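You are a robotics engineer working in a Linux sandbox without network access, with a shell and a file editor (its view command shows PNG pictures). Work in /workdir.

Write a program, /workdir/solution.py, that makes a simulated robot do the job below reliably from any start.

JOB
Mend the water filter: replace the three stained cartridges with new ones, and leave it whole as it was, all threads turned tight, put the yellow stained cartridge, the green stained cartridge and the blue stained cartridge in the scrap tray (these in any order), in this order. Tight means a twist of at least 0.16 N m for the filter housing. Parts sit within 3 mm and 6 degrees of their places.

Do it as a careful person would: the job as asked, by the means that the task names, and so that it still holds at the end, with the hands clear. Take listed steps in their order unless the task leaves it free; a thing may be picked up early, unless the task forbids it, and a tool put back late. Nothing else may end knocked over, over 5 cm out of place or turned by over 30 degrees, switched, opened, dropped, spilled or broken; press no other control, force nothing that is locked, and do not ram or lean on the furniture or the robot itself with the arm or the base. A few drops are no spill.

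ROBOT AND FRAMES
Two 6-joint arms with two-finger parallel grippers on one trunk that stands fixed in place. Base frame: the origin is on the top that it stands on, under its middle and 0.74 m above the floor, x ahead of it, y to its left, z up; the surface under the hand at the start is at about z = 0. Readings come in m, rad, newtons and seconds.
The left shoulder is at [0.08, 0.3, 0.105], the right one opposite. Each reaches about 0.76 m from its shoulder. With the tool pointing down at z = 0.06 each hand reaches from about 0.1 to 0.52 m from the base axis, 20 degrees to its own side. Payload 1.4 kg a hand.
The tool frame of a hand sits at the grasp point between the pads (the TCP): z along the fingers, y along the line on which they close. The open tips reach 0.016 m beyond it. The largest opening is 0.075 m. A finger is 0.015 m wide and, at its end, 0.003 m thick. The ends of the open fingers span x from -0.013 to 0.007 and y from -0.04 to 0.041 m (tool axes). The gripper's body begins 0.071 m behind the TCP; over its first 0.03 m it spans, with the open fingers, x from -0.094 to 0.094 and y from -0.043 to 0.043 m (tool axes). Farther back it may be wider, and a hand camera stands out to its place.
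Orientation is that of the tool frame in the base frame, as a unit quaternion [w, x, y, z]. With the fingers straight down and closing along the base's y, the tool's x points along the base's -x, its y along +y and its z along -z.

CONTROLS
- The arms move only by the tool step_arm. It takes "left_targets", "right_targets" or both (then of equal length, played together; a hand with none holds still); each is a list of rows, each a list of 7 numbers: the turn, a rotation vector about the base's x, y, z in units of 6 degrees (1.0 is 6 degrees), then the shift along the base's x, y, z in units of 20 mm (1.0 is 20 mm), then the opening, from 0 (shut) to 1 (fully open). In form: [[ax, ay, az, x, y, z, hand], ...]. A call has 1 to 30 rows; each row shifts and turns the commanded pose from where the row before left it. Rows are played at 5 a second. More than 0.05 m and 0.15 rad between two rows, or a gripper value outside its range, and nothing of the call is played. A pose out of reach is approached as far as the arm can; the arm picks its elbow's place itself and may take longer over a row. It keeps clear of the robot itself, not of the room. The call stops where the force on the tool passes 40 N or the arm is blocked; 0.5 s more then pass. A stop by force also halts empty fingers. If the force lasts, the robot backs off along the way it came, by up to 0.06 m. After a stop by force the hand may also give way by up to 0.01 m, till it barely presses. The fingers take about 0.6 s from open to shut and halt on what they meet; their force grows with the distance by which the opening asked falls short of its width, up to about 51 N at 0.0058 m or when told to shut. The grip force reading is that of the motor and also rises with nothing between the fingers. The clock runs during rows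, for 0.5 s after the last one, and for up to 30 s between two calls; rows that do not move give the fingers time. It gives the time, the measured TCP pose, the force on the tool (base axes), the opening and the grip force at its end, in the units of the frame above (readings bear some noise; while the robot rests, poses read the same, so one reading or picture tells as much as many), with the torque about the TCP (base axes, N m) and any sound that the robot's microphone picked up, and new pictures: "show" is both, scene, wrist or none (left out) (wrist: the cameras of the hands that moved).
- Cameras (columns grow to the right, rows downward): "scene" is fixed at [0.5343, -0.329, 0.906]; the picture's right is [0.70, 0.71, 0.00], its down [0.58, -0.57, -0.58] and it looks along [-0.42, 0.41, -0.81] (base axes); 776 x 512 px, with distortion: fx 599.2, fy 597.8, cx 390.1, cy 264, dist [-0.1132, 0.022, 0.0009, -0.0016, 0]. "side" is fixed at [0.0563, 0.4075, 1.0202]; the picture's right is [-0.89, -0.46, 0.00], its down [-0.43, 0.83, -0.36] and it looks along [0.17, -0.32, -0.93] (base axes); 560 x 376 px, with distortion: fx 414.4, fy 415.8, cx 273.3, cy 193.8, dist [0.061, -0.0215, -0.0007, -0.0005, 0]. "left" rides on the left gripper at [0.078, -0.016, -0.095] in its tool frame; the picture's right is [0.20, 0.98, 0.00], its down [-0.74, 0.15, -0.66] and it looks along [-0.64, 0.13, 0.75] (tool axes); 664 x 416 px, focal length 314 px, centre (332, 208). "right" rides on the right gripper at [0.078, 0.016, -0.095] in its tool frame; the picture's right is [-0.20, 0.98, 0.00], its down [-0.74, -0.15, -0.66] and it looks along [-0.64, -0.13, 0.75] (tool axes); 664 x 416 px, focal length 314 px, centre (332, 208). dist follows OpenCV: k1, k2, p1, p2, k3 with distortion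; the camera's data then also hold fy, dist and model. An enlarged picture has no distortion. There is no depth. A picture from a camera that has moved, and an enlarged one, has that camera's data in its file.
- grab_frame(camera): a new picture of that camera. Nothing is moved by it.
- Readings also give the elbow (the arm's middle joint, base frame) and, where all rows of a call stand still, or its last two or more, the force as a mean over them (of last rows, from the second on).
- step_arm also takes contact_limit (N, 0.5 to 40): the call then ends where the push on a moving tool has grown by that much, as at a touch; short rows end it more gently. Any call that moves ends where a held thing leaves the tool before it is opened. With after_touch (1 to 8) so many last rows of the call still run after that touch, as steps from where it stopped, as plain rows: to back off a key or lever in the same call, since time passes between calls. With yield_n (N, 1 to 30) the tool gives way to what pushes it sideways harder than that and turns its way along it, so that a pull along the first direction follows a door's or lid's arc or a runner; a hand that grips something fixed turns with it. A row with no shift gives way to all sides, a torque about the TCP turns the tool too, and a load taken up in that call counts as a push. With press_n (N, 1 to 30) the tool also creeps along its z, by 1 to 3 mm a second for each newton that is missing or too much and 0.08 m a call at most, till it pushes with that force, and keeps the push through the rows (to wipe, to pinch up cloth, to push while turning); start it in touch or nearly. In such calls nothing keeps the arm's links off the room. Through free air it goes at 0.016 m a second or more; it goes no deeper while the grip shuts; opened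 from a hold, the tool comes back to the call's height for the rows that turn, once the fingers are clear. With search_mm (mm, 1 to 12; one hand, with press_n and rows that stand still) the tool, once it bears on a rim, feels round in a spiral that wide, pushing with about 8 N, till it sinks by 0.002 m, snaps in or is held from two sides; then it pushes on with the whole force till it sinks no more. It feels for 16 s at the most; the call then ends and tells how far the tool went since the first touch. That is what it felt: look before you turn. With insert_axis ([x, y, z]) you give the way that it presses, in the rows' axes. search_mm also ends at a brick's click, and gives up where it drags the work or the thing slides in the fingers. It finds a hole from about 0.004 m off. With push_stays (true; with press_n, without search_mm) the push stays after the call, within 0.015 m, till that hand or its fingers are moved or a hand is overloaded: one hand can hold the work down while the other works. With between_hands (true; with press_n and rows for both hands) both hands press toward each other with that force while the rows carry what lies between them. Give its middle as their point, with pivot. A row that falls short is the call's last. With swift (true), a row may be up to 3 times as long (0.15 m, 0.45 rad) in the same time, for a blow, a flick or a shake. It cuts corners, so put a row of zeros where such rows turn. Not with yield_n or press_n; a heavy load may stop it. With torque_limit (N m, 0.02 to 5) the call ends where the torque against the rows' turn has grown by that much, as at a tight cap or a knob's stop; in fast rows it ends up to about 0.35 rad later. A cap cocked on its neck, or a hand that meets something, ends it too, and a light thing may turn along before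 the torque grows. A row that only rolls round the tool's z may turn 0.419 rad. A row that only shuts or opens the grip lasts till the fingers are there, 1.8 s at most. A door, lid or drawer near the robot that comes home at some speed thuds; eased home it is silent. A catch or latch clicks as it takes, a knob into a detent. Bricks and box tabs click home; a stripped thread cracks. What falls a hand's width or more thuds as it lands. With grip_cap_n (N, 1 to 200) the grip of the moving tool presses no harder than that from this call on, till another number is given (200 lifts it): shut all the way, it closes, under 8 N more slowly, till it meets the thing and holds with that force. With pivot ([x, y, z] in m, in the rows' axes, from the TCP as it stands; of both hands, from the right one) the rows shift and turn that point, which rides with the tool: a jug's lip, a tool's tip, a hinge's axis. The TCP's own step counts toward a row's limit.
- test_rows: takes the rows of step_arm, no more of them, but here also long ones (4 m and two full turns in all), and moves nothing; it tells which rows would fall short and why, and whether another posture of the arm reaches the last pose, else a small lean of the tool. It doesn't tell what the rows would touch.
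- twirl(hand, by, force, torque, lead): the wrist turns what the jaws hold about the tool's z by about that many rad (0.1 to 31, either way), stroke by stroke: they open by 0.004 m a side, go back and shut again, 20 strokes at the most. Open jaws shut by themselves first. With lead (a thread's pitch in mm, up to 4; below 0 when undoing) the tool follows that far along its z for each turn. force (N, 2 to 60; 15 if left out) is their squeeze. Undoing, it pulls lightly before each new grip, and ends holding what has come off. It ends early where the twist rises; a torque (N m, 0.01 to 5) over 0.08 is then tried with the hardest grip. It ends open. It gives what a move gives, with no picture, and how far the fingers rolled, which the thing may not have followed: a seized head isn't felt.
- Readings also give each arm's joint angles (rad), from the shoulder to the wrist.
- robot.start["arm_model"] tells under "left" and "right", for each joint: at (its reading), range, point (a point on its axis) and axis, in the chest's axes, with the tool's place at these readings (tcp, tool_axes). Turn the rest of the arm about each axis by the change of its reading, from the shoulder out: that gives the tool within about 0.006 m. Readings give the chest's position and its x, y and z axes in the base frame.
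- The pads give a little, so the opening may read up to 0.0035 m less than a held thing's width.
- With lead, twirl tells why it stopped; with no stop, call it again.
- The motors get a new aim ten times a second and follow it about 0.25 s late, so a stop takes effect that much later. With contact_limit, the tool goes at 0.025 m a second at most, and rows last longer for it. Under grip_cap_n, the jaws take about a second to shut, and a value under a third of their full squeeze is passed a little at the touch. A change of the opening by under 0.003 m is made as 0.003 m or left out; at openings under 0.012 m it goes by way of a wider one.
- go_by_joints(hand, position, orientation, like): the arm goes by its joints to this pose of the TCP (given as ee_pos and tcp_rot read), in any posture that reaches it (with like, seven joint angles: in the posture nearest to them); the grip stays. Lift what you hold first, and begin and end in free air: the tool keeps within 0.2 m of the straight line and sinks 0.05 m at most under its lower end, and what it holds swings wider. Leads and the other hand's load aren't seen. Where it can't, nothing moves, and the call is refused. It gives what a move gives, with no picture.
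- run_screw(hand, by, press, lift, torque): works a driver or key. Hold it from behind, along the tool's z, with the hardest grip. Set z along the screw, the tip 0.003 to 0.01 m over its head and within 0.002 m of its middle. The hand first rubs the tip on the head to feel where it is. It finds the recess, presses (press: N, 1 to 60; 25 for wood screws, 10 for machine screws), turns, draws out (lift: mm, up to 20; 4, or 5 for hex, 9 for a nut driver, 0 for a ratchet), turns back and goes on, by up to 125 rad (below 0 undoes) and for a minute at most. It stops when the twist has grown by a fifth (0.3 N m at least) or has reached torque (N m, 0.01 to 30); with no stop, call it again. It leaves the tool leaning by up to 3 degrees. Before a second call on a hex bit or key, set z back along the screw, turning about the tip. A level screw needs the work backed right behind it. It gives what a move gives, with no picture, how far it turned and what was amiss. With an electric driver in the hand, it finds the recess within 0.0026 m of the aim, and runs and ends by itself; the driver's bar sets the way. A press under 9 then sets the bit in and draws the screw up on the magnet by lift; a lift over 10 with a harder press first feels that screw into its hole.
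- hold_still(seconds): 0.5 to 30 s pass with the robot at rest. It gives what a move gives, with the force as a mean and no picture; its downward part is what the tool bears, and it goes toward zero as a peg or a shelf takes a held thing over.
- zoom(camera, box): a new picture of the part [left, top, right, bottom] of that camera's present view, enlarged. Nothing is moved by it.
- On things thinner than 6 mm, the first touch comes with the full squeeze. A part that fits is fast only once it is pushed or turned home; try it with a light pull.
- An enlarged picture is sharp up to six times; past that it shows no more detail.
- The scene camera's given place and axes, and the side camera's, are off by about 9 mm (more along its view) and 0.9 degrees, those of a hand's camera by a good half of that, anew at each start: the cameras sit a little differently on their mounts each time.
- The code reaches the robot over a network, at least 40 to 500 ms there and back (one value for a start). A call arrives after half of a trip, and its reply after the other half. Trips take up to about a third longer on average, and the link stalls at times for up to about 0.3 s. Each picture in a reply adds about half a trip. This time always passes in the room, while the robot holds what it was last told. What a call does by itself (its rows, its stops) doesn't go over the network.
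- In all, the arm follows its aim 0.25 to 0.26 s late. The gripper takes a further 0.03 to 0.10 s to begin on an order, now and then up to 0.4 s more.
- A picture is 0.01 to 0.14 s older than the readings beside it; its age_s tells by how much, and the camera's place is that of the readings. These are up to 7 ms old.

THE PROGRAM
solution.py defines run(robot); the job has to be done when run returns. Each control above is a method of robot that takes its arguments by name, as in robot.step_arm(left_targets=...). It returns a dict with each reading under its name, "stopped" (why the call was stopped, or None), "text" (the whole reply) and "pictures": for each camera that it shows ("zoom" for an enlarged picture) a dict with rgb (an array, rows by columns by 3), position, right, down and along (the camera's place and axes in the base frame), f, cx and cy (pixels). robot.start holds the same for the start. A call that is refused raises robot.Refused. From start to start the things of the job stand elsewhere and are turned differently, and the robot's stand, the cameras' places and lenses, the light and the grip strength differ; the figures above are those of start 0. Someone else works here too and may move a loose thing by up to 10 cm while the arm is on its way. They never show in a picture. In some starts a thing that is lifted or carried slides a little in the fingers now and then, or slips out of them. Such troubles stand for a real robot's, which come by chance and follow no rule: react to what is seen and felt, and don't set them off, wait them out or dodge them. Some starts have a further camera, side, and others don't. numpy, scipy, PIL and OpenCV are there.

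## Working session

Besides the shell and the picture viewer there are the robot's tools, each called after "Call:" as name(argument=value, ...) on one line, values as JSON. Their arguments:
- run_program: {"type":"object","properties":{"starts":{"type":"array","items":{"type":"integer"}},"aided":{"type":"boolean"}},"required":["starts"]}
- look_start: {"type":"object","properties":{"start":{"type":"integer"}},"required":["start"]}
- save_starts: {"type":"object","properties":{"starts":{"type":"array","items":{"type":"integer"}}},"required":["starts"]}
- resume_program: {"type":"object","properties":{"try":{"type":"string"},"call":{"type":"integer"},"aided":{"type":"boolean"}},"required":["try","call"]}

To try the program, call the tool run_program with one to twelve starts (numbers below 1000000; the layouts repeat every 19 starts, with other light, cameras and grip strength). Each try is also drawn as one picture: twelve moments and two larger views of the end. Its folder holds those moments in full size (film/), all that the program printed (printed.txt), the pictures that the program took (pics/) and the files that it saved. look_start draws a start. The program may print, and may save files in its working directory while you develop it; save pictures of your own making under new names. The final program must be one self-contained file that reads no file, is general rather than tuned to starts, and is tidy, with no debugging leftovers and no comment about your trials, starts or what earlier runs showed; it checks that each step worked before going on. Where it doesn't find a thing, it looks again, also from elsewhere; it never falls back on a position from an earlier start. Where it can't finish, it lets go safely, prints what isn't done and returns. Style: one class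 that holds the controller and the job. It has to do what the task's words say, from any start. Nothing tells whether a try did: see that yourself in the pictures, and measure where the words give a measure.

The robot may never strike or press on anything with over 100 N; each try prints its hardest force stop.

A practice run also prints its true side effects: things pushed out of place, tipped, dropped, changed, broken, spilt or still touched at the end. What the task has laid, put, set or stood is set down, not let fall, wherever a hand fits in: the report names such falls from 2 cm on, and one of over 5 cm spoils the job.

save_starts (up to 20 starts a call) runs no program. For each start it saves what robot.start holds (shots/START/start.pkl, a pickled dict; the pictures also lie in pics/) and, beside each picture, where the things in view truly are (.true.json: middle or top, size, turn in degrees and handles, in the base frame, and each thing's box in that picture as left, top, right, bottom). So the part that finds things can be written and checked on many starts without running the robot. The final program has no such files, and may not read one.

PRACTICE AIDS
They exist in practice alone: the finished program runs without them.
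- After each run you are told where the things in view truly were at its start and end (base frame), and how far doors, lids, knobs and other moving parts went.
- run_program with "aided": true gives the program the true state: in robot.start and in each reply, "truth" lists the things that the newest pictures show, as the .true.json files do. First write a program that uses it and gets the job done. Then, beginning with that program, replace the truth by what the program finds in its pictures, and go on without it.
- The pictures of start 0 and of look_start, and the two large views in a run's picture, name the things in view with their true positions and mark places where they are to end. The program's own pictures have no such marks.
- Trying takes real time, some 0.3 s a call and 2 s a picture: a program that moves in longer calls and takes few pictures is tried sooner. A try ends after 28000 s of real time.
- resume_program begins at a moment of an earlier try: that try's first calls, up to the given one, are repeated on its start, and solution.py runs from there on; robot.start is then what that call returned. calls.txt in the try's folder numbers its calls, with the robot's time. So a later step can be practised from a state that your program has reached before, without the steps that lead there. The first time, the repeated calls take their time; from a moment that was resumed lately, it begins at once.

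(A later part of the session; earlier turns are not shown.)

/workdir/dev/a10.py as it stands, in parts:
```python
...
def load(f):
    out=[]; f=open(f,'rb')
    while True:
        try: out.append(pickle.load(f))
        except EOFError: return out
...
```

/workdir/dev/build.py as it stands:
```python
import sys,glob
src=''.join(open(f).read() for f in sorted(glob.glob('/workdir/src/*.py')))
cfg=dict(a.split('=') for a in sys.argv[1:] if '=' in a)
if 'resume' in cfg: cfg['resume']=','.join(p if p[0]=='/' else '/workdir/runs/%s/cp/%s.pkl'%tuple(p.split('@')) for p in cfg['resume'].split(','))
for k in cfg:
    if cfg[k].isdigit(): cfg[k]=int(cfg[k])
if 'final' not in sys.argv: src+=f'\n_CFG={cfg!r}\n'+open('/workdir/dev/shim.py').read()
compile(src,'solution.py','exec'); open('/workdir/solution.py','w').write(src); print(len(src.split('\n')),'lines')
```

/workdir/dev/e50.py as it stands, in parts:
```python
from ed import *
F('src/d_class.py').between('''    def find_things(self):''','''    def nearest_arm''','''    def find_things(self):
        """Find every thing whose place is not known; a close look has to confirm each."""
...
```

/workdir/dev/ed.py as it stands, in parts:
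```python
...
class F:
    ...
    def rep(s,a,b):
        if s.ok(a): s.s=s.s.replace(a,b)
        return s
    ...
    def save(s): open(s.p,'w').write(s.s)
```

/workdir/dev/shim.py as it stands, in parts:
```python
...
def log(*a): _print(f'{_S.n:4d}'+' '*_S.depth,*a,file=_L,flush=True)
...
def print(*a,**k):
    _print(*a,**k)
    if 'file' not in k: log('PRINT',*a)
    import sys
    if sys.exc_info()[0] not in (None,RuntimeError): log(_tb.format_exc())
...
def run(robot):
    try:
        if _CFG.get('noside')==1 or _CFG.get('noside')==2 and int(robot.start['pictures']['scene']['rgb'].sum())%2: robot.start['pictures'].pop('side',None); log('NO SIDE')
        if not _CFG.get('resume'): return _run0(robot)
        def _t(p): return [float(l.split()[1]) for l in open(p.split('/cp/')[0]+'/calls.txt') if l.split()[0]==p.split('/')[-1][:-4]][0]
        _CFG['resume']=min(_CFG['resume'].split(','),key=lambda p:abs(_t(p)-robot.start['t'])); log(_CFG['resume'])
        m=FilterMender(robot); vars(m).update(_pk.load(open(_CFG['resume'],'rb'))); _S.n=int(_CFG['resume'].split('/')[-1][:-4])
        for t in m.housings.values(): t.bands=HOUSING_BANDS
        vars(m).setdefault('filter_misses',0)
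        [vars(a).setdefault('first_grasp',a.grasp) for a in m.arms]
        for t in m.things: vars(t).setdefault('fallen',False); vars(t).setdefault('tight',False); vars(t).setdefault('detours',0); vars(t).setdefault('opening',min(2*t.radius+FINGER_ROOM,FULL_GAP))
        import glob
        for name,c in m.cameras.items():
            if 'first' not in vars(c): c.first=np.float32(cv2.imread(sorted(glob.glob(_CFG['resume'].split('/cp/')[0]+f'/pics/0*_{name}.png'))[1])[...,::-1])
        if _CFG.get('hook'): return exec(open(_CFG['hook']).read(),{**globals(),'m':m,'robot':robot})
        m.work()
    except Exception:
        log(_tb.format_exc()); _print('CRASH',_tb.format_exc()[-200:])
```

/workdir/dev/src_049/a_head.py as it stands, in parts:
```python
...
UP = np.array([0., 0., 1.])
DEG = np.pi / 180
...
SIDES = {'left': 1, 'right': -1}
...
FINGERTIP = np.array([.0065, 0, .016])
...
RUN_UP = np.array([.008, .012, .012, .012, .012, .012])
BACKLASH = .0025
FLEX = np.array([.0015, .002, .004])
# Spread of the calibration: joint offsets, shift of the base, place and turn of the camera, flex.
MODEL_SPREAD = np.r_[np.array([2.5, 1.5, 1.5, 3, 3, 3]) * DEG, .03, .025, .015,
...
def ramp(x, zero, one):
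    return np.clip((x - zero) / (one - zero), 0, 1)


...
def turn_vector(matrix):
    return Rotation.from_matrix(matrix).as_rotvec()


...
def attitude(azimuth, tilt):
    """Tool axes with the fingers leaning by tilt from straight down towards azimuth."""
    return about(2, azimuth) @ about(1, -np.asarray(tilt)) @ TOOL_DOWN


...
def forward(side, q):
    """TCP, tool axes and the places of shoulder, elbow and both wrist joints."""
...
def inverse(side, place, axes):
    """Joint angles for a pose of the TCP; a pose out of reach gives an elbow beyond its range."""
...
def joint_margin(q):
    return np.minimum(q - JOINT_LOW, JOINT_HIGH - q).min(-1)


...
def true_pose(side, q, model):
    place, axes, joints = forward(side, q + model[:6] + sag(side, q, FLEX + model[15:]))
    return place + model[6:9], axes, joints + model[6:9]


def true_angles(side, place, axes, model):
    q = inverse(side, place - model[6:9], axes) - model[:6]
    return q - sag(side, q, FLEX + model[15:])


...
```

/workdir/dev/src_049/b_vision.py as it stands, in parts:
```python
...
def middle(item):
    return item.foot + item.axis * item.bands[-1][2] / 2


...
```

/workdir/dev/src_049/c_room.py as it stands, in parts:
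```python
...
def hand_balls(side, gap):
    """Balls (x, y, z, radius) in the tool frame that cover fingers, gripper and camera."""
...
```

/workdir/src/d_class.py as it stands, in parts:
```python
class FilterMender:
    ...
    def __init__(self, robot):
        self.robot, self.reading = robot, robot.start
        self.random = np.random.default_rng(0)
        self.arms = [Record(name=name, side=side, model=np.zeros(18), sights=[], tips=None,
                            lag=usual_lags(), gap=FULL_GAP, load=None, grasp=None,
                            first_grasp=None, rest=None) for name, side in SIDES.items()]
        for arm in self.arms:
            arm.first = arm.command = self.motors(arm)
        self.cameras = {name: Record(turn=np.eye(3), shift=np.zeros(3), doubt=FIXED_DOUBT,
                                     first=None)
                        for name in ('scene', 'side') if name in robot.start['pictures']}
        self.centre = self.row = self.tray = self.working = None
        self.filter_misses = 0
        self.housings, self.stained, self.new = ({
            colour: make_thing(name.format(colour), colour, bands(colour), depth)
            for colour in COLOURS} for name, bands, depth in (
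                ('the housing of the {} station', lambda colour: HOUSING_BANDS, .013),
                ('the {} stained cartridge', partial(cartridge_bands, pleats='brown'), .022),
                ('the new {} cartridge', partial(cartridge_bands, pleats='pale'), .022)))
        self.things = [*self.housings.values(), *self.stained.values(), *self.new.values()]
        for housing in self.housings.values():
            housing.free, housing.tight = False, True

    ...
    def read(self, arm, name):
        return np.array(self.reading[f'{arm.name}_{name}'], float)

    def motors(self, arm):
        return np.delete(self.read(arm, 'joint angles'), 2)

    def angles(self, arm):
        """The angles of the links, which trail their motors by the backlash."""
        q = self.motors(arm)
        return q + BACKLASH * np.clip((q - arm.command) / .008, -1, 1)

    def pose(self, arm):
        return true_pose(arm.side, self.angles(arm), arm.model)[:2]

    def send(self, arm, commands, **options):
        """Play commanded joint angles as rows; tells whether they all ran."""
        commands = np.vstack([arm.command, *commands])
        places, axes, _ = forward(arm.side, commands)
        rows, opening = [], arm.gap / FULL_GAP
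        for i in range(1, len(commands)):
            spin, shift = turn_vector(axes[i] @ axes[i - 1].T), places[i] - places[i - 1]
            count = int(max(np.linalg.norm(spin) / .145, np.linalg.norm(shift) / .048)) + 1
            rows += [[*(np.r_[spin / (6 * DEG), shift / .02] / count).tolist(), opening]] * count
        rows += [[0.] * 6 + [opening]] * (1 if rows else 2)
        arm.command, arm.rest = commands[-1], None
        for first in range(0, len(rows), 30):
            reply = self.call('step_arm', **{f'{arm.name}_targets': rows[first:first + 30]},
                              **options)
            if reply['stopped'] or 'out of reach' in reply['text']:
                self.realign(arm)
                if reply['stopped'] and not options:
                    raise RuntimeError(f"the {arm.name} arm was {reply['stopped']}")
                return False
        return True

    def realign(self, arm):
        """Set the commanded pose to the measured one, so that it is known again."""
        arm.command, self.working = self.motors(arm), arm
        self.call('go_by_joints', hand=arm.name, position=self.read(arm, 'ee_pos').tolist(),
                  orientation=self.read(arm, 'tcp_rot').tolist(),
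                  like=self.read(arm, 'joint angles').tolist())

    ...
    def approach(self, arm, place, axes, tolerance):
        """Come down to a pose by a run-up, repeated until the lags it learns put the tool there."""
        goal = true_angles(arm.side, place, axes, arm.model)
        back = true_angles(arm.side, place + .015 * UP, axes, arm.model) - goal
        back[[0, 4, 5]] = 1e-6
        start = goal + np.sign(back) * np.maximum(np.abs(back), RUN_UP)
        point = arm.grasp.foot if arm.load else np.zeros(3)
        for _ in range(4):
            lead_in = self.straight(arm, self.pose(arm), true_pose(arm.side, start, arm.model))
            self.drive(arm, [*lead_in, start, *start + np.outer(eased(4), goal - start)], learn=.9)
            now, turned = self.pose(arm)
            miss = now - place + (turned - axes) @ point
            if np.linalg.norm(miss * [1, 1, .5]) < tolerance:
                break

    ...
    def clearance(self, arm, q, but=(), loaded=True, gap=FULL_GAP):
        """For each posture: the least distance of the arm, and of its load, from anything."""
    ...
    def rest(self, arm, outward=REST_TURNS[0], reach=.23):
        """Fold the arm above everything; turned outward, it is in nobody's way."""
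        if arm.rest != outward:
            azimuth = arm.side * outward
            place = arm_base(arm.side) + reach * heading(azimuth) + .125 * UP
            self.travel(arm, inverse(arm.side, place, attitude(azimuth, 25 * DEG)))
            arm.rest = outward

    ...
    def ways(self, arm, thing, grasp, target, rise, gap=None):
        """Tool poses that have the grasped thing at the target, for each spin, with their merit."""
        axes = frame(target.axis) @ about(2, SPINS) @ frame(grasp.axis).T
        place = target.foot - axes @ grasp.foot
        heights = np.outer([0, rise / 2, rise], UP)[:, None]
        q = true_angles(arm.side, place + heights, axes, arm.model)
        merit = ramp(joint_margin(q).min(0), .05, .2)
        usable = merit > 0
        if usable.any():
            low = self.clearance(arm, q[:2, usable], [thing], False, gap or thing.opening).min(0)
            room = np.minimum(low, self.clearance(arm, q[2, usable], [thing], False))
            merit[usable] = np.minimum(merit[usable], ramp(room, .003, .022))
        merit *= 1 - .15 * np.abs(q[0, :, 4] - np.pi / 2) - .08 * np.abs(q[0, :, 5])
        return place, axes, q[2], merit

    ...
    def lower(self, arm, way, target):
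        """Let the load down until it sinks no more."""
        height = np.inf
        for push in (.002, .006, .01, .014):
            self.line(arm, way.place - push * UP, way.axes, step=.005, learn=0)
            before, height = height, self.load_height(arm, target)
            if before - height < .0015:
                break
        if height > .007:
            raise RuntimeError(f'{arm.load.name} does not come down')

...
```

Call:
resume_program(try="050_start129", call=521, aided=true)

```text
start 129: the program ran to its end; ended at 1007 s after 4 calls; force stops 0; side effects: none; picture: runs/052_start129/film.png
truly, at the start (base frame, m): filter cartridge middle [0.357, -0.311, 0.048], turned 134.0 degrees; filter cartridge middle [0.281, -0.319, 0.048], turned 117.0 degrees; filter cartridge middle [0.182, -0.075, 0.048], turned -156.0 degrees; filter housing middle [0.395, 0.187, 0.093], turned -90.0 degrees; filter housing middle [0.395, 0.092, 0.093], turned -90.0 degrees; filter housing middle [0.395, -0.003, 0.093], turned -90.0 degrees; stained cartridge middle [0.395, 0.187, 0.082], turned -90.0 degrees; stained cartridge middle [0.395, 0.092, 0.082], turned -90.0 degrees; stained cartridge middle [0.395, -0.003, 0.082], turned -90.0 degrees; filter scrap top [0.345, 0.365, 0.004], turned -90.0 degrees; scrap tray middle [0.345, 0.365, 0.02], turned -90.0 degrees; leaflet middle [0.596, 0.269, 0.133], turned -98.0 degrees; filter base middle [0.395, 0.065, 0.085], turned -90.0 degrees; limiter ring middle [0.255, -0.485, 0.005], turned -90.0 degrees; swivel spout middle [0.395, -0.563, 0.052], turned 0.0 degrees; spout rest middle [0.395, -0.563, 0.023], turned 0.0 degrees
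truly, at the end (base frame, m): filter cartridge middle [0.357, -0.311, 0.048], turned 134.0 degrees; filter cartridge middle [0.235, 0.015, 0.018], turned -4.0 degrees; filter cartridge middle [0.394, -0.003, 0.082], turned -147.0 degrees; filter housing middle [0.395, 0.187, 0.093], turned -90.0 degrees; filter housing middle [0.246, 0.09, 0.059], turned 112.0 degrees; filter housing middle [0.395, -0.003, 0.093], turned 76.0 degrees; stained cartridge middle [0.395, 0.187, 0.082], turned -90.0 degrees; stained cartridge middle [0.268, 0.193, 0.048], turned -73.0 degrees; stained cartridge middle [0.268, -0.031, 0.048], turned -81.0 degrees; filter scrap top [0.345, 0.365, 0.004], turned -90.0 degrees; limiter ring middle [0.255, -0.485, 0.005], turned -90.0 degrees; glide ring middle [0.255, -0.575, 0.004], turned -90.0 degrees; foot ring middle [0.255, -0.675, 0.006], turned -90.0 degrees; filter base middle [0.395, 0.065, 0.085], turned -90.0 degrees; swivel spout middle [0.395, -0.563, 0.052], turned 0.0 degrees; spout rest middle [0.395, -0.563, 0.023], turned 0.0 degrees
CRASH hing.site)
  File "solution.py", line 1492, in best_way
    raise RuntimeError(f'the {arm.name} hand has no room for {thing.name}')
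RuntimeError: the left hand has no room for the new green cartridge
```

```bash
cd /workdir && grep -v '!!' runs/052_start129/log.txt | cut -c1-200; ls runs/052_start129/pics
```

```text
   0 /workdir/runs/050_start129/cp/521.pkl
 521 ---- t=1002 real=2 cpu=0
 521 > stand_up the new green cartridge
 523  = plan (0.35,left,part[-61.6   0.   39.6],part[100. 125.   0.])
 523  > pick left the new green cartridge part[-61.6   0.   39.6]
 523   > seek left the new green cartridge .
 524    travel l [111.   92.2 150.2] az -82 tilt 16 e=[-0.5  0.3 -2.1] clr 46
 525     fit n1 w0 edges 0 share 0.00 score 0.25 d=[0. 0. 0.] cam [0. 0. 0.] [0. 0. 0.]
 525     fit n1 w1 edges 16 share 0.13 score 0.55 d=[58.  -5.9  2.2] cam [-0.2  0.1 -0.1] [ 0.  0. -0.]
 525     fit n1 w0 edges 89 share 0.75 score 0.96 d=[-3.4  0.8  4.5] cam [-0.  -0.  -0.1] [0. 0. 0.]
 525     fit n1 w0 edges 18 share 0.16 score 0.51 d=[-5.6  2.1 -1.9] cam [ 0. -0. -0.] [-0. -0.  0.]
 525     fit n1 w1 edges 20 share 0.18 score 0.61 d=[-4.1  0.  -6.4] cam [ 0. -0.  0.] [-0. -0.  0.]
 525     fit n1 w0 edges 9 share 0.10 score 0.55 d=[ 7.4 -2.6  1.9] cam [-0.  0. -0.] [ 0.  0. -0.]
 525     fit n1 w1 edges 14 share 0.14 score 0.42 d=[ 6.3 -8.7  2.6] cam [-0.  0. -0.] [0. 0. 0.]
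 525     fit n1 w0 edges 12 share 0.11 score 0.39 d=[-0.5  0.8 -0. ] cam [ 0. -0.  0.] [-0.  0. -0.]
 525     fit n1 w1 edges 11 share 0.09 score 0.45 d=[-18.5   9.1  -0.2] cam [ 0.1 -0.   0.1] [-0. -0.  0.]
 525     findings [(0, None), (0.72, [218.0, 18.0, 21.0]), (0, None), (0, None), (0, None)]
 525     = the new green cartridge table seated False foot [213.9 -29.4  22.5] tilt 91.4 hd 85 TRUE [235.  15.  18.] tilt 90 yaw -4.0 d=[-17.2   3.    3.3]
 525    = the new green cartridge table seated False foot [213.9 -29.4  22.5] tilt 91.4 hd 85 TRUE [235.  15.  18.] tilt 90 yaw -4.0 d=[-17.2   3.    3.3]
 525 Traceback (most recent call last):
  File "solution.py", line 2075, in run
    if _CFG.get('hook'): return exec(open(_CFG['hook']).read(),{**globals(),'m':m,'robot':robot})
                                ~~~~^^^^^^^^^^^^^^^^^^^^^^^^^^^^^^^^^^^^^^^^^^^^^^^^^^^^^^^^^^^^^
  File "<string>", line 12, in <module>
  File "solution.py", line 1984, in g
    try: r=f(s,*a,**k)
           ~^^^^^^^^^^
  File "solution.py", line 1710, in stand_up
    self.pick(arm, thing, grasp)
    ~~~~~~~~~^^^^^^^^^^^^^^^^^^^
  File "solution.py", line 1984, in g
    try: r=f(s,*a,**k)
           ~^^^^^^^^^^
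  File "solution.py", line 1556, in pick
    way = self.best_way(arm, thing, grasp, thing, thing.site)
  File "solution.py", line 1492, in best_way
    raise RuntimeError(f'the {arm.name} hand has no room for {thing.name}')
RuntimeError: the left hand has no room for the new green cartridge

580_scene.json
580_scene.png
581_side.json
581_side.png
583_left.json
583_left.png
```

```bash
cd /workdir && cat > dev/h11.py <<'EOF'
import pickle,re
arm=m.arms[0]; m.rest(arm,0.); m.realign(arm)
rng=np.random.default_rng(1); out=[]; q0=arm.command.copy()
m.things=[]; m.tray=None
while len(out)<450:
    p=np.array([rng.uniform(-.02,.25),rng.uniform(-.05,.25),rng.uniform(.02,.14)])
    ax=attitude(rng.uniform(-2.4,.5),rng.uniform(-.2,1.3))
    down=true_angles(1,p+np.outer(np.linspace(.1,0,11),UP),ax,arm.model)
    if joint_margin(down).min()<.05 or down[-1,0]<.8: continue
    if m.clearance(arm,down,loaded=False).min()<.003: continue
    path=np.vstack([q0+np.outer(np.linspace(0,1,13)[:-1],down[0]-q0),down])
    P,A,_=forward(1,path)
    rows=[[*(turn_vector(A[i]@A[i-1].T)/(6*DEG)).tolist(),*((P[i]-P[i-1])/.02).tolist(),1.] for i in range(1,len(path))]
    try: t=robot.test_rows(left_targets=rows)['text']
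    except robot.Refused as e: t='REF '+str(e)
    out.append((path,t))
pickle.dump((out,arm.model),open('rows.pkl','wb'))
EOF
python dev/build.py resume=050_start129@521 hook=/workdir/dev/h11.py
```

```text
2079 lines
```

Call:
resume_program(try="050_start129", call=521, aided=true)

```text
start 129: the program ran to its end; ended at 1034 s after 452 calls; force stops 0; side effects: none; picture: runs/053_start129/film.png
truly, at the start (base frame, m): filter cartridge middle [0.357, -0.311, 0.048], turned 134.0 degrees; filter cartridge middle [0.281, -0.319, 0.048], turned 117.0 degrees; filter cartridge middle [0.182, -0.075, 0.048], turned -156.0 degrees; filter housing middle [0.395, 0.187, 0.093], turned -90.0 degrees; filter housing middle [0.395, 0.092, 0.093], turned -90.0 degrees; filter housing middle [0.395, -0.003, 0.093], turned -90.0 degrees; stained cartridge middle [0.395, 0.187, 0.082], turned -90.0 degrees; stained cartridge middle [0.395, 0.092, 0.082], turned -90.0 degrees; stained cartridge middle [0.395, -0.003, 0.082], turned -90.0 degrees; filter scrap top [0.345, 0.365, 0.004], turned -90.0 degrees; scrap tray middle [0.345, 0.365, 0.02], turned -90.0 degrees; leaflet middle [0.596, 0.269, 0.133], turned -98.0 degrees; filter base middle [0.395, 0.065, 0.085], turned -90.0 degrees; limiter ring middle [0.255, -0.485, 0.005], turned -90.0 degrees; swivel spout middle [0.395, -0.563, 0.052], turned 0.0 degrees; spout rest middle [0.395, -0.563, 0.023], turned 0.0 degrees
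truly, at the end (base frame, m): filter cartridge middle [0.357, -0.311, 0.048], turned 134.0 degrees; filter cartridge middle [0.235, 0.015, 0.018], turned -4.0 degrees; filter cartridge middle [0.394, -0.003, 0.082], turned -147.0 degrees; filter housing middle [0.395, 0.187, 0.093], turned -90.0 degrees; filter housing middle [0.246, 0.09, 0.059], turned 112.0 degrees; filter housing middle [0.395, -0.003, 0.093], turned 76.0 degrees; stained cartridge middle [0.395, 0.187, 0.082], turned -90.0 degrees; stained cartridge middle [0.268, 0.193, 0.048], turned -73.0 degrees; stained cartridge middle [0.268, -0.031, 0.048], turned -81.0 degrees; filter scrap top [0.345, 0.365, 0.004], turned -90.0 degrees; scrap tray middle [0.345, 0.365, 0.02], turned -90.0 degrees; limiter ring middle [0.255, -0.485, 0.005], turned -90.0 degrees; glide ring middle [0.255, -0.575, 0.004], turned -90.0 degrees; foot ring middle [0.255, -0.675, 0.006], turned -90.0 degrees; swivel spout middle [0.395, -0.563, 0.052], turned 0.0 degrees; spout rest middle [0.395, -0.563, 0.023], turned 0.0 degrees
```

```bash
cd /workdir && tail -5 runs/053_start129/log.txt | cut -c1-200; python - <<'EOF'
import pickle,re,collections
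out,model=pickle.load(open('/workdir/runs/053_start129/rows.pkl','rb'))
c=collections.Counter(re.sub(r'[\d.]+','N',t)[:150] for _,t in out)
for k,v in c.most_common(12): print(v,k)
print([t for _,t in out if 'body' in t][:2])
EOF
```

```text
   0 /workdir/runs/050_start129/cp/521.pkl
 522  !! step_arm None ['stops so far: 1, the hardest at 40 N']
 522 travel l [270.5 307.  230.5] az 1 tilt 25 e=[ 1.4 -2.1 -2.6] clr 87
 523 !! go_by_joints None ['stops so far: 1, the hardest at 40 N']
441 every row is in reach
4 left hand would fall short: row N, N (row N: the arm would meet the robot's body; short by N m and N rad; no clear posture reaches the last pose from 
2 left hand would fall short: row N (row N: the arm would meet the robot's body; short by N m and N rad; no clear posture reaches the last pose from her
2 left hand would fall short: row N, N, N (row N: the arm would meet the robot's body; short by N m and N rad; no clear posture reaches the last pose fr
1 left hand would fall short: row N, N (row N: the arm would meet the robot's body; short by N m and N rad; another posture of the arm reaches the last 
["left hand would fall short: row 21, 22 (row 21: the arm would meet the robot's body; short by 0.009 m and 0.0 rad; no clear posture reaches the last pose from here; it does with the tool turned by [0.227, 0.035, 0.122] rad about the base axes)", "left hand would fall short: row 21, 22 (row 21: the arm would meet the robot's body; short by 0.009 m and 0.0 rad; another posture of the arm reaches the last pose)"]
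```

```bash
cd /workdir && cat > /tmp/b.py <<'EOF'
import pickle,re,numpy as np
exec(''.join(open(f'/workdir/src/{n}.py').read() for n in('a_head','b_vision','c_room')))
np.set_printoptions(precision=2,suppress=True,linewidth=200)
out,model=pickle.load(open('/workdir/runs/053_start129/rows.pkl','rb'))
for path,t in out:
    if 'body' in t:
        k=int(re.search(r'row (\d+)',t)[1]); q=path[k]; p,A,J=forward(1,q)
        b=hand_balls(1,.075); P=p+b[:,:3]@A.T
        print(k,q,'tcp',(p*1e3).round(),'tilt',round(np.degrees(np.arccos(-A[2,2]))),'wrist',(J[2:]*1e3).round().tolist(),'cam',(P[-5]*1e3).round(), 'low',((P[-5:,2]-b[-5:,3])*1e3).round())
ok=np.array([path[-1] for path,t in out if 'body' not in t]); p,A,J=forward(1,ok)
cam=p+A@hand_balls(1,.075)[-5,:3]
i=np.argsort(cam[:,2])[:14]
for k in i: print('ok',ok[k],(cam[k]*1e3).round())
EOF
python /tmp/b.py
```

```text
21 [ 2.32 -0.43  2.57  1.03  2.3   1.57] tcp [ 21. 144.  35.] tilt 42 wrist [[-42.0, 191.0, 262.0], [-40.0, 193.0, 188.0]] cam [-81. 216.  58.] low [ 33.  70.  91. 120. 143.]
21 [ 2.05 -0.58  2.73  0.29  2.04  0.44] tcp [ 4. 66. 42.] tilt 47 wrist [[8.0, 199.0, 243.0], [-14.0, 157.0, 187.0]] cam [-31. 187.  53.] low [ 28.  67.  92. 124. 142.]
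22 [ 1.73 -1.24  2.88  0.27  1.49 -0.08] tcp [ 14.  74. 110.] tilt 70 wrist [[57.0, 281.0, 233.0], [46.0, 212.0, 207.0]] cam [ 31. 194.  71.] low [ 46.  89. 127. 168. 162.]
21 [ 1.52 -0.53  2.41  1.13  1.69  0.72] tcp [ 59. 162.  69.] tilt 10 wrist [[67.0, 162.0, 314.0], [68.0, 152.0, 241.0]] cam [-18. 216. 154.] low [129. 150. 139. 149. 195.]
21 [ 1.6  -1.03  2.84  0.22  1.39 -0.13] tcp [30. 61. 95.] tilt 64 wrist [[59.0, 254.0, 241.0], [57.0, 188.0, 208.0]] cam [ 45. 184.  70.] low [ 45.  88. 123. 162. 163.]
22 [ 1.61 -0.41  2.55  0.99  1.53  1.84] tcp [  4. 134.  28.] tilt 2 wrist [[54.0, 146.0, 266.0], [54.0, 145.0, 192.0]] cam [-62. 101. 131.] low [106. 120.  94.  95. 147.]
20 [ 1.36 -0.79  2.79  0.24  0.96 -0.47] tcp [32. 58. 78.] tilt 60 wrist [[77.0, 222.0, 244.0], [89.0, 165.0, 199.0]] cam [ 82. 173.  62.] low [ 37.  78. 111. 149. 154.]
20 [ 1.75 -0.44  2.5   1.07  2.09  1.49] tcp [ 77. 142.  41.] tilt 30 wrist [[33.0, 150.0, 281.0], [33.0, 149.0, 207.0]] cam [-39. 154.  90.] low [ 65.  97. 106. 129. 162.]
21 [ 1.5  -0.94  2.72  0.77  2.56  0.86] tcp [190. 167.  90.] tilt 63 wrist [[64.0, 240.0, 267.0], [67.0, 200.0, 205.0]] cam [ 67. 189.  68.] low [ 43.  85. 120. 158. 160.]
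ok [1.45 0.04 2.32 0.53 2.57 1.23] [85. 27. 28.]
ok [ 1.51 -0.47  2.78  0.09  2.16  0.51] [ 48. 134.  29.]
ok [ 1.72 -0.45  2.72  0.34  2.69  0.95] [ 46. 118.  29.]
ok [ 1.47 -0.25  2.73 -0.35  2.32  0.36] [87. 68. 29.]
ok [ 1.23 -0.21  2.62 -0.04  2.19  0.5 ] [116.  86.  30.]
ok [1.2  0.06 2.28 0.85 2.53 1.58] [142.  52.  31.]
ok [ 1.08 -0.34  2.72 -0.02  1.22 -0.38] [141. 157.  32.]
ok [ 1.15 -0.26  2.62  0.19  2.2   0.68] [111. 107.  33.]
ok [ 1.23 -0.24  2.65 -0.12  1.7   0.08] [109. 112.  35.]
ok [ 1.03 -0.26  2.66 -0.09  1.37 -0.22] [153. 139.  37.]
ok [ 1.39 -0.21  2.55  0.29  2.26  0.8 ] [65. 85. 38.]
ok [ 0.92 -0.48  2.76  0.13  1.9   0.3 ] [126. 169.  38.]
ok [ 1.   -0.15  2.46  0.46  0.58 -1.18] [179. 118.  39.]
ok [ 1.19 -0.45  2.76 -0.09  1.17 -0.33] [120. 140.  40.]
```

```bash
cd /workdir && cat > /tmp/st2.py <<'EOF'
import re,glob,numpy as np
exec(open('/workdir/src/a_head.py').read())
np.set_printoptions(precision=2,suppress=True,linewidth=200)
Q=[];Fz=[]
for f in glob.glob('/workdir/runs/04[0-8]*/log.txt'):
    L=open(f).read().split('\n'); model={}; cur=None
    for i,l in enumerate(L):
        m=re.search(r'line (\w) .*F=\[(.*?)\] M=\[(.*?)\]',l)
        if m and i+2<len(L) and (('= check' in L[i-1] and '= grip' in L[i+1]) or ('fit' in L[i+1] and any('lined up' in x for x in L[i+1:i+12]) )):
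            Fz.append((float(m[2].split()[2]),f[14:28],l[:130]))
        m=re.search(r'travel (\w) \[(.*?)\] az (\S+) tilt (\S+) e=\[(.*?)\]',l)
        if m:
            p=np.array(m[2].split(),float)/1e3; az,t=np.radians([float(m[3]),float(m[4])]); s=1 if m[1]=='l' else -1
            if t<.05: continue
            q=inverse(s,p,attitude(az,t)); Q.append((q,np.linalg.norm(np.array(m[5].split(),float)),f[14:28],l[:6]))
print(np.percentile([x[0] for x in Fz],[50,90,99,100])); [print(x) for x in sorted(Fz)[-5:]]
sel=[x for x in Q if x[0][3]>1.3]; print(len(Q),len(sel))
for lo,hi in((0,.2),(.2,.35),(.35,.5),(.5,.8),(.8,2)):
    e=np.array([x[1] for x in sel if lo<=abs(x[0][4]-np.pi/2)<hi]); print(lo,hi,len(e),np.percentile(e,[50,90,100]) if len(e) else '')
for x in sorted(Q,key=lambda x:-x[1])[:14]: print(x)
EOF
python /tmp/st2.py
```

```text
[2.   2.8  3.35 3.6 ]
(3.4, '048_start131/l', ' 520   line l [235.6 109.2  73.8] e=[-1.1 -1.  -0.7] er=[-0.1  0.1 -0. ] F=[-0.4 -0.9  3.4] M=[9. 2. 7.] gap=56.1 gf=0')
(3.5, '043_start93/lo', ' 210   line l [228.4 -29.5 105.5] e=[ 1.6 -0.2  1.3] er=[-0.4 -0.1  0.3] F=[-0.3 -1.5  3.5] M=[ 8.  1. 10.] gap=75.2 gf=0')
(3.5, '043_start93/lo', ' 338   line l [395.3  96.8 145. ] e=[-0.6 -0.2  1.5] er=[-0.1 -0.1 -0.1] F=[ 4.8 -3.5  3.5] M=[6. 8. 4.] gap=75.2 gf=0')
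(3.5, '047_start118/l', ' 518   line l [366.1 140.7 144.7] e=[ 0.  -0.7 -1.4] er=[0.  0.1 0.1] F=[ 3.5 -3.1  3.5] M=[6. 3. 7.] gap=74.9 gf=0')
(3.6, '047_start118/l', ' 565    line r [366.9 139.8 133.6] e=[ 0.1 -0.4  0.3] er=[-0.2  0.2 -0.1] F=[5.1 9.6 3.6] M=[-4. -2. -5.] gap=35.6 gf=28')
4478 2005
0 0.2 1606 [ 2.61  5.82 25.25]
0.2 0.35 176 [  2.35   5.29 324.73]
0.35 0.5 147 [ 2.49  6.11 27.93]
0.5 0.8 76 [ 2.51  4.61 18.11]
0.8 2 0 
(array([2.15, 0.2 , 1.51, 1.25, 1.93, 1.07]), np.float64(610.1322151796281), '048_start166/l', '  65  ')
(array([1.01, 0.6 , 0.9 , 1.34, 1.85, 0.72]), np.float64(324.7314428878115), '048_start129/l', ' 404  ')
(array([ 1.04,  0.14,  1.6 ,  1.26,  1.21, -1.18]), np.float64(65.21249880199348), '043_start98/lo', ' 204  ')
(array([ 0.53,  0.73,  0.59,  1.45,  1.27, -0.65]), np.float64(30.950605809902978), '043_start98/lo', ' 108  ')
(array([ 0.8 ,  0.85, -1.  ,  2.91,  1.15, -0.8 ]), np.float64(27.926152617215283), '048_start140/l', '  34  ')
(array([ 0.68,  0.71,  0.61,  1.46,  1.41, -0.4 ]), np.float64(25.2477721789468), '043_start98/lo', '  75  ')
(array([ 0.46,  0.43,  0.86,  1.37,  1.15, -0.66]), np.float64(19.78004044485248), '043_start98/lo', ' 145  ')
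(array([ 0.49,  0.64,  0.8 ,  1.45,  1.03, -1.09]), np.float64(18.1077331546497), '043_start98/lo', ' 114  ')
(array([ 0.8 ,  0.65,  0.59,  1.47,  1.39, -0.37]), np.float64(16.80773631397161), '043_start98/lo', '  93  ')
(array([ 0.8 ,  0.85, -1.  ,  2.91,  1.15, -0.8 ]), np.float64(15.969971822141703), '043_start102/l', '  34  ')
(array([-1.13, -0.3 ,  1.68,  1.35,  1.57, -0.  ]), np.float64(15.78005069700348), '044_start98/lo', '  23  ')
(array([-1.83, -0.3 ,  1.68,  1.35,  1.57, -0.  ]), np.float64(15.640971836813723), '044_start94/lo', '  18  ')
(array([-1.83, -0.3 ,  1.68,  1.35,  1.57, -0.  ]), np.float64(14.081548210335395), '048_start126/l', '  25  ')
(array([-1.83, -0.3 ,  1.68,  1.35,  1.57, -0.  ]), np.float64(13.991425945914163), '043_start88/lo', '  20  ')
```

```bash
cd /workdir && cp -r src dev/src_050 && cat > dev/e51.py <<'EOF'
from ed import *
f=F('src/d_class.py')
f.rep("""                            first_grasp=None, rest=None) for name, side in SIDES.items()]
""","""                            first_grasp=None, rest=None, snags=[]) for name, side in SIDES.items()]
""")
f.rep("""                self.realign(arm)
                if reply['stopped'] and not options:
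                    raise RuntimeError(f"the {arm.name} arm was {reply['stopped']}")
""","""                self.realign(arm)
                if reply['stopped'] and not options:
                    if 'left the tool' not in reply['stopped']:
                        arm.snags.append(arm.command)
                    raise RuntimeError(f"the {arm.name} arm was {reply['stopped']}")
""")
f.rep("""    def pose(self, arm):
        return true_pose(arm.side, self.angles(arm), arm.model)[:2]
""","""    def pose(self, arm):
        return true_pose(arm.side, self.angles(arm), arm.model)[:2]

    def bears_down(self, arm):
        return self.read(arm, 'contact_force')[2] > TOUCH
""")
f.rep("""            if np.linalg.norm(miss * [1, 1, .5]) < tolerance:
""","""            if np.linalg.norm(miss * [1, 1, .5]) < tolerance or self.bears_down(arm):
""")
f.rep("""        \"\"\"Tool poses that have the grasped thing at the target, for each spin, with their merit.\"\"\"
""","""        \"\"\"Tool poses that have the grasped thing at the target, for each spin, with their merit.

        Merit is lost near obstacles, joint limits, the camera pole, and where the arm once stuck.
        \"\"\"
""")
f.rep("""        merit *= 1 - .15 * np.abs(q[0, :, 4] - np.pi / 2) - .08 * np.abs(q[0, :, 5])
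""","""        tips = place[:, 2] + axes[:, 2] @ FINGERTIP - thing.opening / 2 * np.abs(axes[:, 2, 1])
        merit *= ramp(tips - middle(target)[2] + thing.radius, -.003, .005)
        merit *= 1 - .15 * np.abs(q[0, :, 4] - np.pi / 2) - .08 * np.abs(q[0, :, 5])
        merit *= 1 - .6 * ramp(q[0, :, 0], 1.35, 1.75)
        for snag in arm.snags:
            merit *= 1 - .6 * ramp(np.linalg.norm(q - snag, axis=-1).min(0), .7, .2)
""")
f.rep("""        if height > .007:
            raise""","""        if height > (.014 if self.bears_down(arm) else .007):
            arm.snags.append(self.motors(arm))
            raise""")
f.save()
f=F('src/a_head.py')
f.rep("""BACKLASH = .0025
""","""BACKLASH = .0025
TOUCH = 6.
""")
f.save()
EOF
cd dev && python e51.py && cd .. && sed -i "s/\[vars(a).setdefault('first_grasp',a.grasp) for a in m.arms\]/[(vars(a).setdefault('first_grasp',a.grasp),vars(a).setdefault('snags',[])) for a in m.arms]/" dev/shim.py && grep -n "def middle" -A4 src/b_vision.py && grep -n "def part\b\|def part(" -A6 src/b_vision.py && python dev/build.py && python dev/lint.py
```

```text
35:def middle(item):
36-    return item.foot + item.axis * item.bands[-1][2] / 2
37-
38-
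39-def centred(bands, centre, axis):
15:def part(bands, foot, axis=UP):
16-    return Record(bands=bands, foot=np.array(foot, float), axis=np.array(axis, float))
17-
18-
19-def ring(colour, foot):
20-    return part([(.0373, 0, 0, colour)], foot)
21-
2094 lines
```

```bash
cd /workdir && cat > dev/e52.py <<'EOF'
from ed import *
F('src/d_class.py').rep("ramp(tips - middle(target)[2] + thing.radius, -.003, .005)","ramp(tips - lowest(target), -.003, .005)").save()
F('src/b_vision.py').rep("""def centred(bands, centre, axis):""","""def lowest(item):
    radius, length = item.bands[0][0], item.bands[-1][2]
    return item.foot[2] + min(item.axis[2], 0) * length - radius * np.hypot(*item.axis[:2])


def centred(bands, centre, axis):""").save()
EOF
cd dev && python e52.py && cd .. && python dev/build.py resume=050_start129@490 && python dev/lint.py
```

```text
2099 lines
```

Call:
resume_program(try="050_start129", call=490, aided=true)

```text
start 129: the program ran to its end; ended at 1714 s after 372 calls; force stops 0; side effects: none; picture: runs/054_start129/film.png
truly, at the start (base frame, m): filter cartridge middle [0.357, -0.311, 0.048], turned 134.0 degrees; filter cartridge middle [0.281, -0.319, 0.048], turned 117.0 degrees; filter cartridge middle [0.182, -0.075, 0.048], turned -156.0 degrees; filter housing middle [0.395, 0.187, 0.093], turned -90.0 degrees; filter housing middle [0.395, 0.092, 0.093], turned -90.0 degrees; filter housing middle [0.395, -0.003, 0.093], turned -90.0 degrees; stained cartridge middle [0.395, 0.187, 0.082], turned -90.0 degrees; stained cartridge middle [0.395, 0.092, 0.082], turned -90.0 degrees; stained cartridge middle [0.395, -0.003, 0.082], turned -90.0 degrees; filter scrap top [0.345, 0.365, 0.004],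 turned -90.0 degrees; scrap tray middle [0.345, 0.365, 0.02], turned -90.0 degrees; leaflet middle [0.596, 0.269, 0.133], turned -98.0 degrees; filter base middle [0.395, 0.065, 0.085], turned -90.0 degrees; limiter ring middle [0.255, -0.485, 0.005], turned -90.0 degrees; swivel spout middle [0.395, -0.563, 0.052], turned 0.0 degrees; spout rest middle [0.395, -0.563, 0.023], turned 0.0 degrees
truly, at the end (base frame, m): filter cartridge middle [0.394, 0.187, 0.082], turned -152.0 degrees; filter cartridge middle [0.394, 0.092, 0.082], turned -176.0 degrees; filter cartridge middle [0.394, -0.002, 0.082], turned -147.0 degrees; filter housing middle [0.395, 0.187, 0.093], turned 120.0 degrees; filter housing middle [0.395, 0.092, 0.093], turned 134.0 degrees; filter housing middle [0.395, -0.003, 0.093], turned 76.0 degrees; stained cartridge middle [0.331, 0.332, 0.052], turned -89.0 degrees; stained cartridge middle [0.385, 0.402, 0.052], turned -33.0 degrees; stained cartridge middle [0.295, 0.405, 0.052], turned -8.0 degrees; filter scrap top [0.345, 0.365, 0.004], turned -90.0 degrees; limiter ring middle [0.255, -0.485, 0.005], turned -90.0 degrees; glide ring middle [0.255, -0.575, 0.004], turned -90.0 degrees; foot ring middle [0.255, -0.675, 0.006], turned -90.0 degrees; swivel spout middle [0.395, -0.563, 0.052], turned 0.0 degrees; scrap tray middle [0.345, 0.365, 0.02], turned -90.0 degrees; spout rest middle [0.395, -0.563, 0.023], turned 0.0 degrees
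The job is done.
```

```bash
cd /workdir && grep -v "fit n\|findings" runs/054_start129/log.txt | head -48 | cut -c1-170; df -h /workdir | tail -1; du -sh runs; cp -r src dev/src_052; python dev/build.py noside=2
```

```text
   0 /workdir/runs/050_start129/cp/490.pkl
 490 ---- t=943 real=88 cpu=1
 490 > stand_up the new green cartridge
 492  = plan (0.21,left,part[-50.2   0.   53.3],part[100. 100.   0.])
 492  = plan (0.39,right,part[22.5  0.  -3.9],part[ 183.9 -101.2   18. ])
 492  > pick left the new green cartridge part[-50.2   0.   53.3]
 492   > seek left the new green cartridge .
 494    travel r [ 142.9 -496.7  228.2] az -64 tilt 25 e=[-0.7  0.9 -1.8] clr 83
 497    travel l [104.7 134.7 146.6] az -92 tilt 19 e=[ 1.4 -2.8  2. ] clr 39
 498     = the new green cartridge table seated False foot [128.5  -4.1  24.1] tilt 91.0 hd 91 TRUE [145.  39.  19.] tilt 90 yaw 1.0 d=[-17.6   4.4   4.3]
 498    = the new green cartridge table seated False foot [128.5  -4.1  24.1] tilt 91.0 hd 91 TRUE [145.  39.  19.] tilt 90 yaw 1.0 d=[-17.6   4.4   4.3]
 499   travel l [126.8  69.   83.8] az -89 tilt 43 e=[-0.7 -1.   2.8] clr 11
 500   = check [-0.8 -0.8  0. ]  TRUE [145.  39.  19.] tilt 90 yaw 1.0 d=[-18.4   3.6   4.3]
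 501   line l [126.   68.1  28.8] e=[ 0.7  0.1 -0.5] er=[-0.1 -0.2  0.3] F=[-0.9  0.1  3.7] M=[17.  1.  9.] gap=56.1 gf=0
 502   = grip F=[-1.  -0.8  2.9] M=[22.  1.  5.] gap=35.7 gf=25
 503   line l [126.8  68.9  88.8] e=[-1.1  2.4 -6.2] er=[ 0.9  0.3 -0.1] F=[ 0.2  0.  -4.8] M=[-5. -5. -1.] gap=35.7 gf=25
 503  > set_down left part[100. 100.   0.] table
 505   travel l [102.9 105.  132.7] az -120 tilt 48 e=[ 0.6  1.  -1.8] clr 23
 506   = load None grip [5.  0.1 3.8] tilt -47.5 -0.4 TRUE [119.  96. 101.] tilt 2 yaw -179.0 d=[-18.7   4.9   5.4]
 507   line l [103.2 105.3  83.9] e=[-1.7  1.7 -1.6] er=[ 0.4  0.1 -0. ] F=[ 0.7 -0.1  2. ] M=[11.  7.  0.] gap=35.7 gf=25
 508   line l [103.2 105.3  69.9] e=[-3.2 -4.5  8.1] er=[-1.8  1.2  0.2] F=[ 0.7 -0.7  6. ] M=[26.  9.  0.] gap=35.7 gf=24
 509   line l [103.2 105.3  65.9] e=[-2.6 -5.8 12.1] er=[-2.4  1.9  0.5] F=[-0.5  0.2  7.7] M=[28.  8.  0.] gap=35.5 gf=24
 509   > release left rec part[100. 100.   0.] table
 511    line l [103.2 105.3 131.9] e=[-2.4 -1.2  2.3] er=[-1.   0.5  0.1] F=[ 0.9  1.7 -3. ] M=[-13.  -9.  -3.] gap=55.4 gf=0
 511    > seek left the new green cartridge .
 512     travel l [ 77.9  99.7 165.9] az -32 tilt 9 e=[-2.3 -1.9  0. ] clr 42
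 513      = the new green cartridge table seated False foot [97.6 98.5  5.4] tilt 0.1 hd 61 TRUE [117.  92.  48.] tilt 0 yaw -179.0 d=[-19.3   6.5   4.9]
 513     = the new green cartridge table seated False foot [97.6 98.5  5.4] tilt 0.1 hd 61 TRUE [117.  92.  48.] tilt 0 yaw -179.0 d=[-19.3   6.5   4.9]
 513 ---- t=994 real=128 cpu=7
 513 > transfer the new green cartridge station
 513  = plan (0.79,left,part[25.   0.  68.6],part[378.6 101.4  34. ])
 513  > pick left the new green cartridge part[25.   0.  68.6]
 513   > seek left the new green cartridge .
 514    travel l [ 64.4 122.9 170.4] az -59 tilt 16 e=[-2.5 -2.4  0.9] clr 41
 515     = the new green cartridge table seated False foot [98.6 96.9  4.8] tilt 0.2 hd 57 TRUE [117.  92.  48.] tilt 0 yaw -179.0 d=[-18.3   5.1   4.3]
 515    = the new green cartridge table seated False foot [98.6 96.9  4.8] tilt 0.2 hd 57 TRUE [117.  92.  48.] tilt 0 yaw -179.0 d=[-18.3   5.1   4.3]
 516   travel l [ 98.8  97.2 132.8] az -63 tilt 20 e=[-1.2 -0.1  1.2] clr 26
 517   = check [0.2 0.1 0. ]  TRUE [117.  92.  48.] tilt 0 yaw -179.0 d=[-18.1   5.2   4.3]
 518   line l [98.9 97.2 77.8] e=[-0.8  0.2  1.2] er=[-0.2 -0.1 -0.2] F=[-0.8 -0.4  2.3] M=[ 8. -5. 11.] gap=55.4 gf=0
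 519   = grip F=[-2.  -0.2  7.1] M=[15. -7.  2.] gap=35.7 gf=29
 520   line l [ 98.8  97.1 137.8] e=[ 2.6  3.3 -3.8] er=[ 0.6 -0.1 -0.1] F=[-1.5  3.1 -5. ] M=[-9.  3.  2.] gap=35.7 gf=30
 520  > insert left
 521   travel l [321.9 146.5 187.8] az -14 tilt 11 e=[2.5 0.9 0.4] clr 23
 522   = load None grip [-0.5  0.1  1.1] tilt 19.6 0.3 TRUE [339. 140. 164.] tilt 9 yaw -130.0 d=[-17.7   8.1  -2. ]
 522   = filter True [378.1 100.9  34. ] 90.1
 523   travel l [377.5 101.6 167.9] az -60 tilt 20 e=[-1.4  0.4  0.9] clr 42
 526    line l [377.6 101.6 132.9] e=[-0.3  0.6  0.4] er=[-0.2  0.1 -0.3] F=[ 6.3 -3.5  2.3] M=[11.  7. 10.] gap=35.7 gf=30
 527    = load None grip [-0.5  0.1  1.1] tilt 19.6 0.3 TRUE [395.  94. 109.] tilt 0 yaw -177.0 d=[-17.1   7.7  -2.1]
/dev/vda        252G   30G   52G  37% /
28G	runs
2099 lines
```

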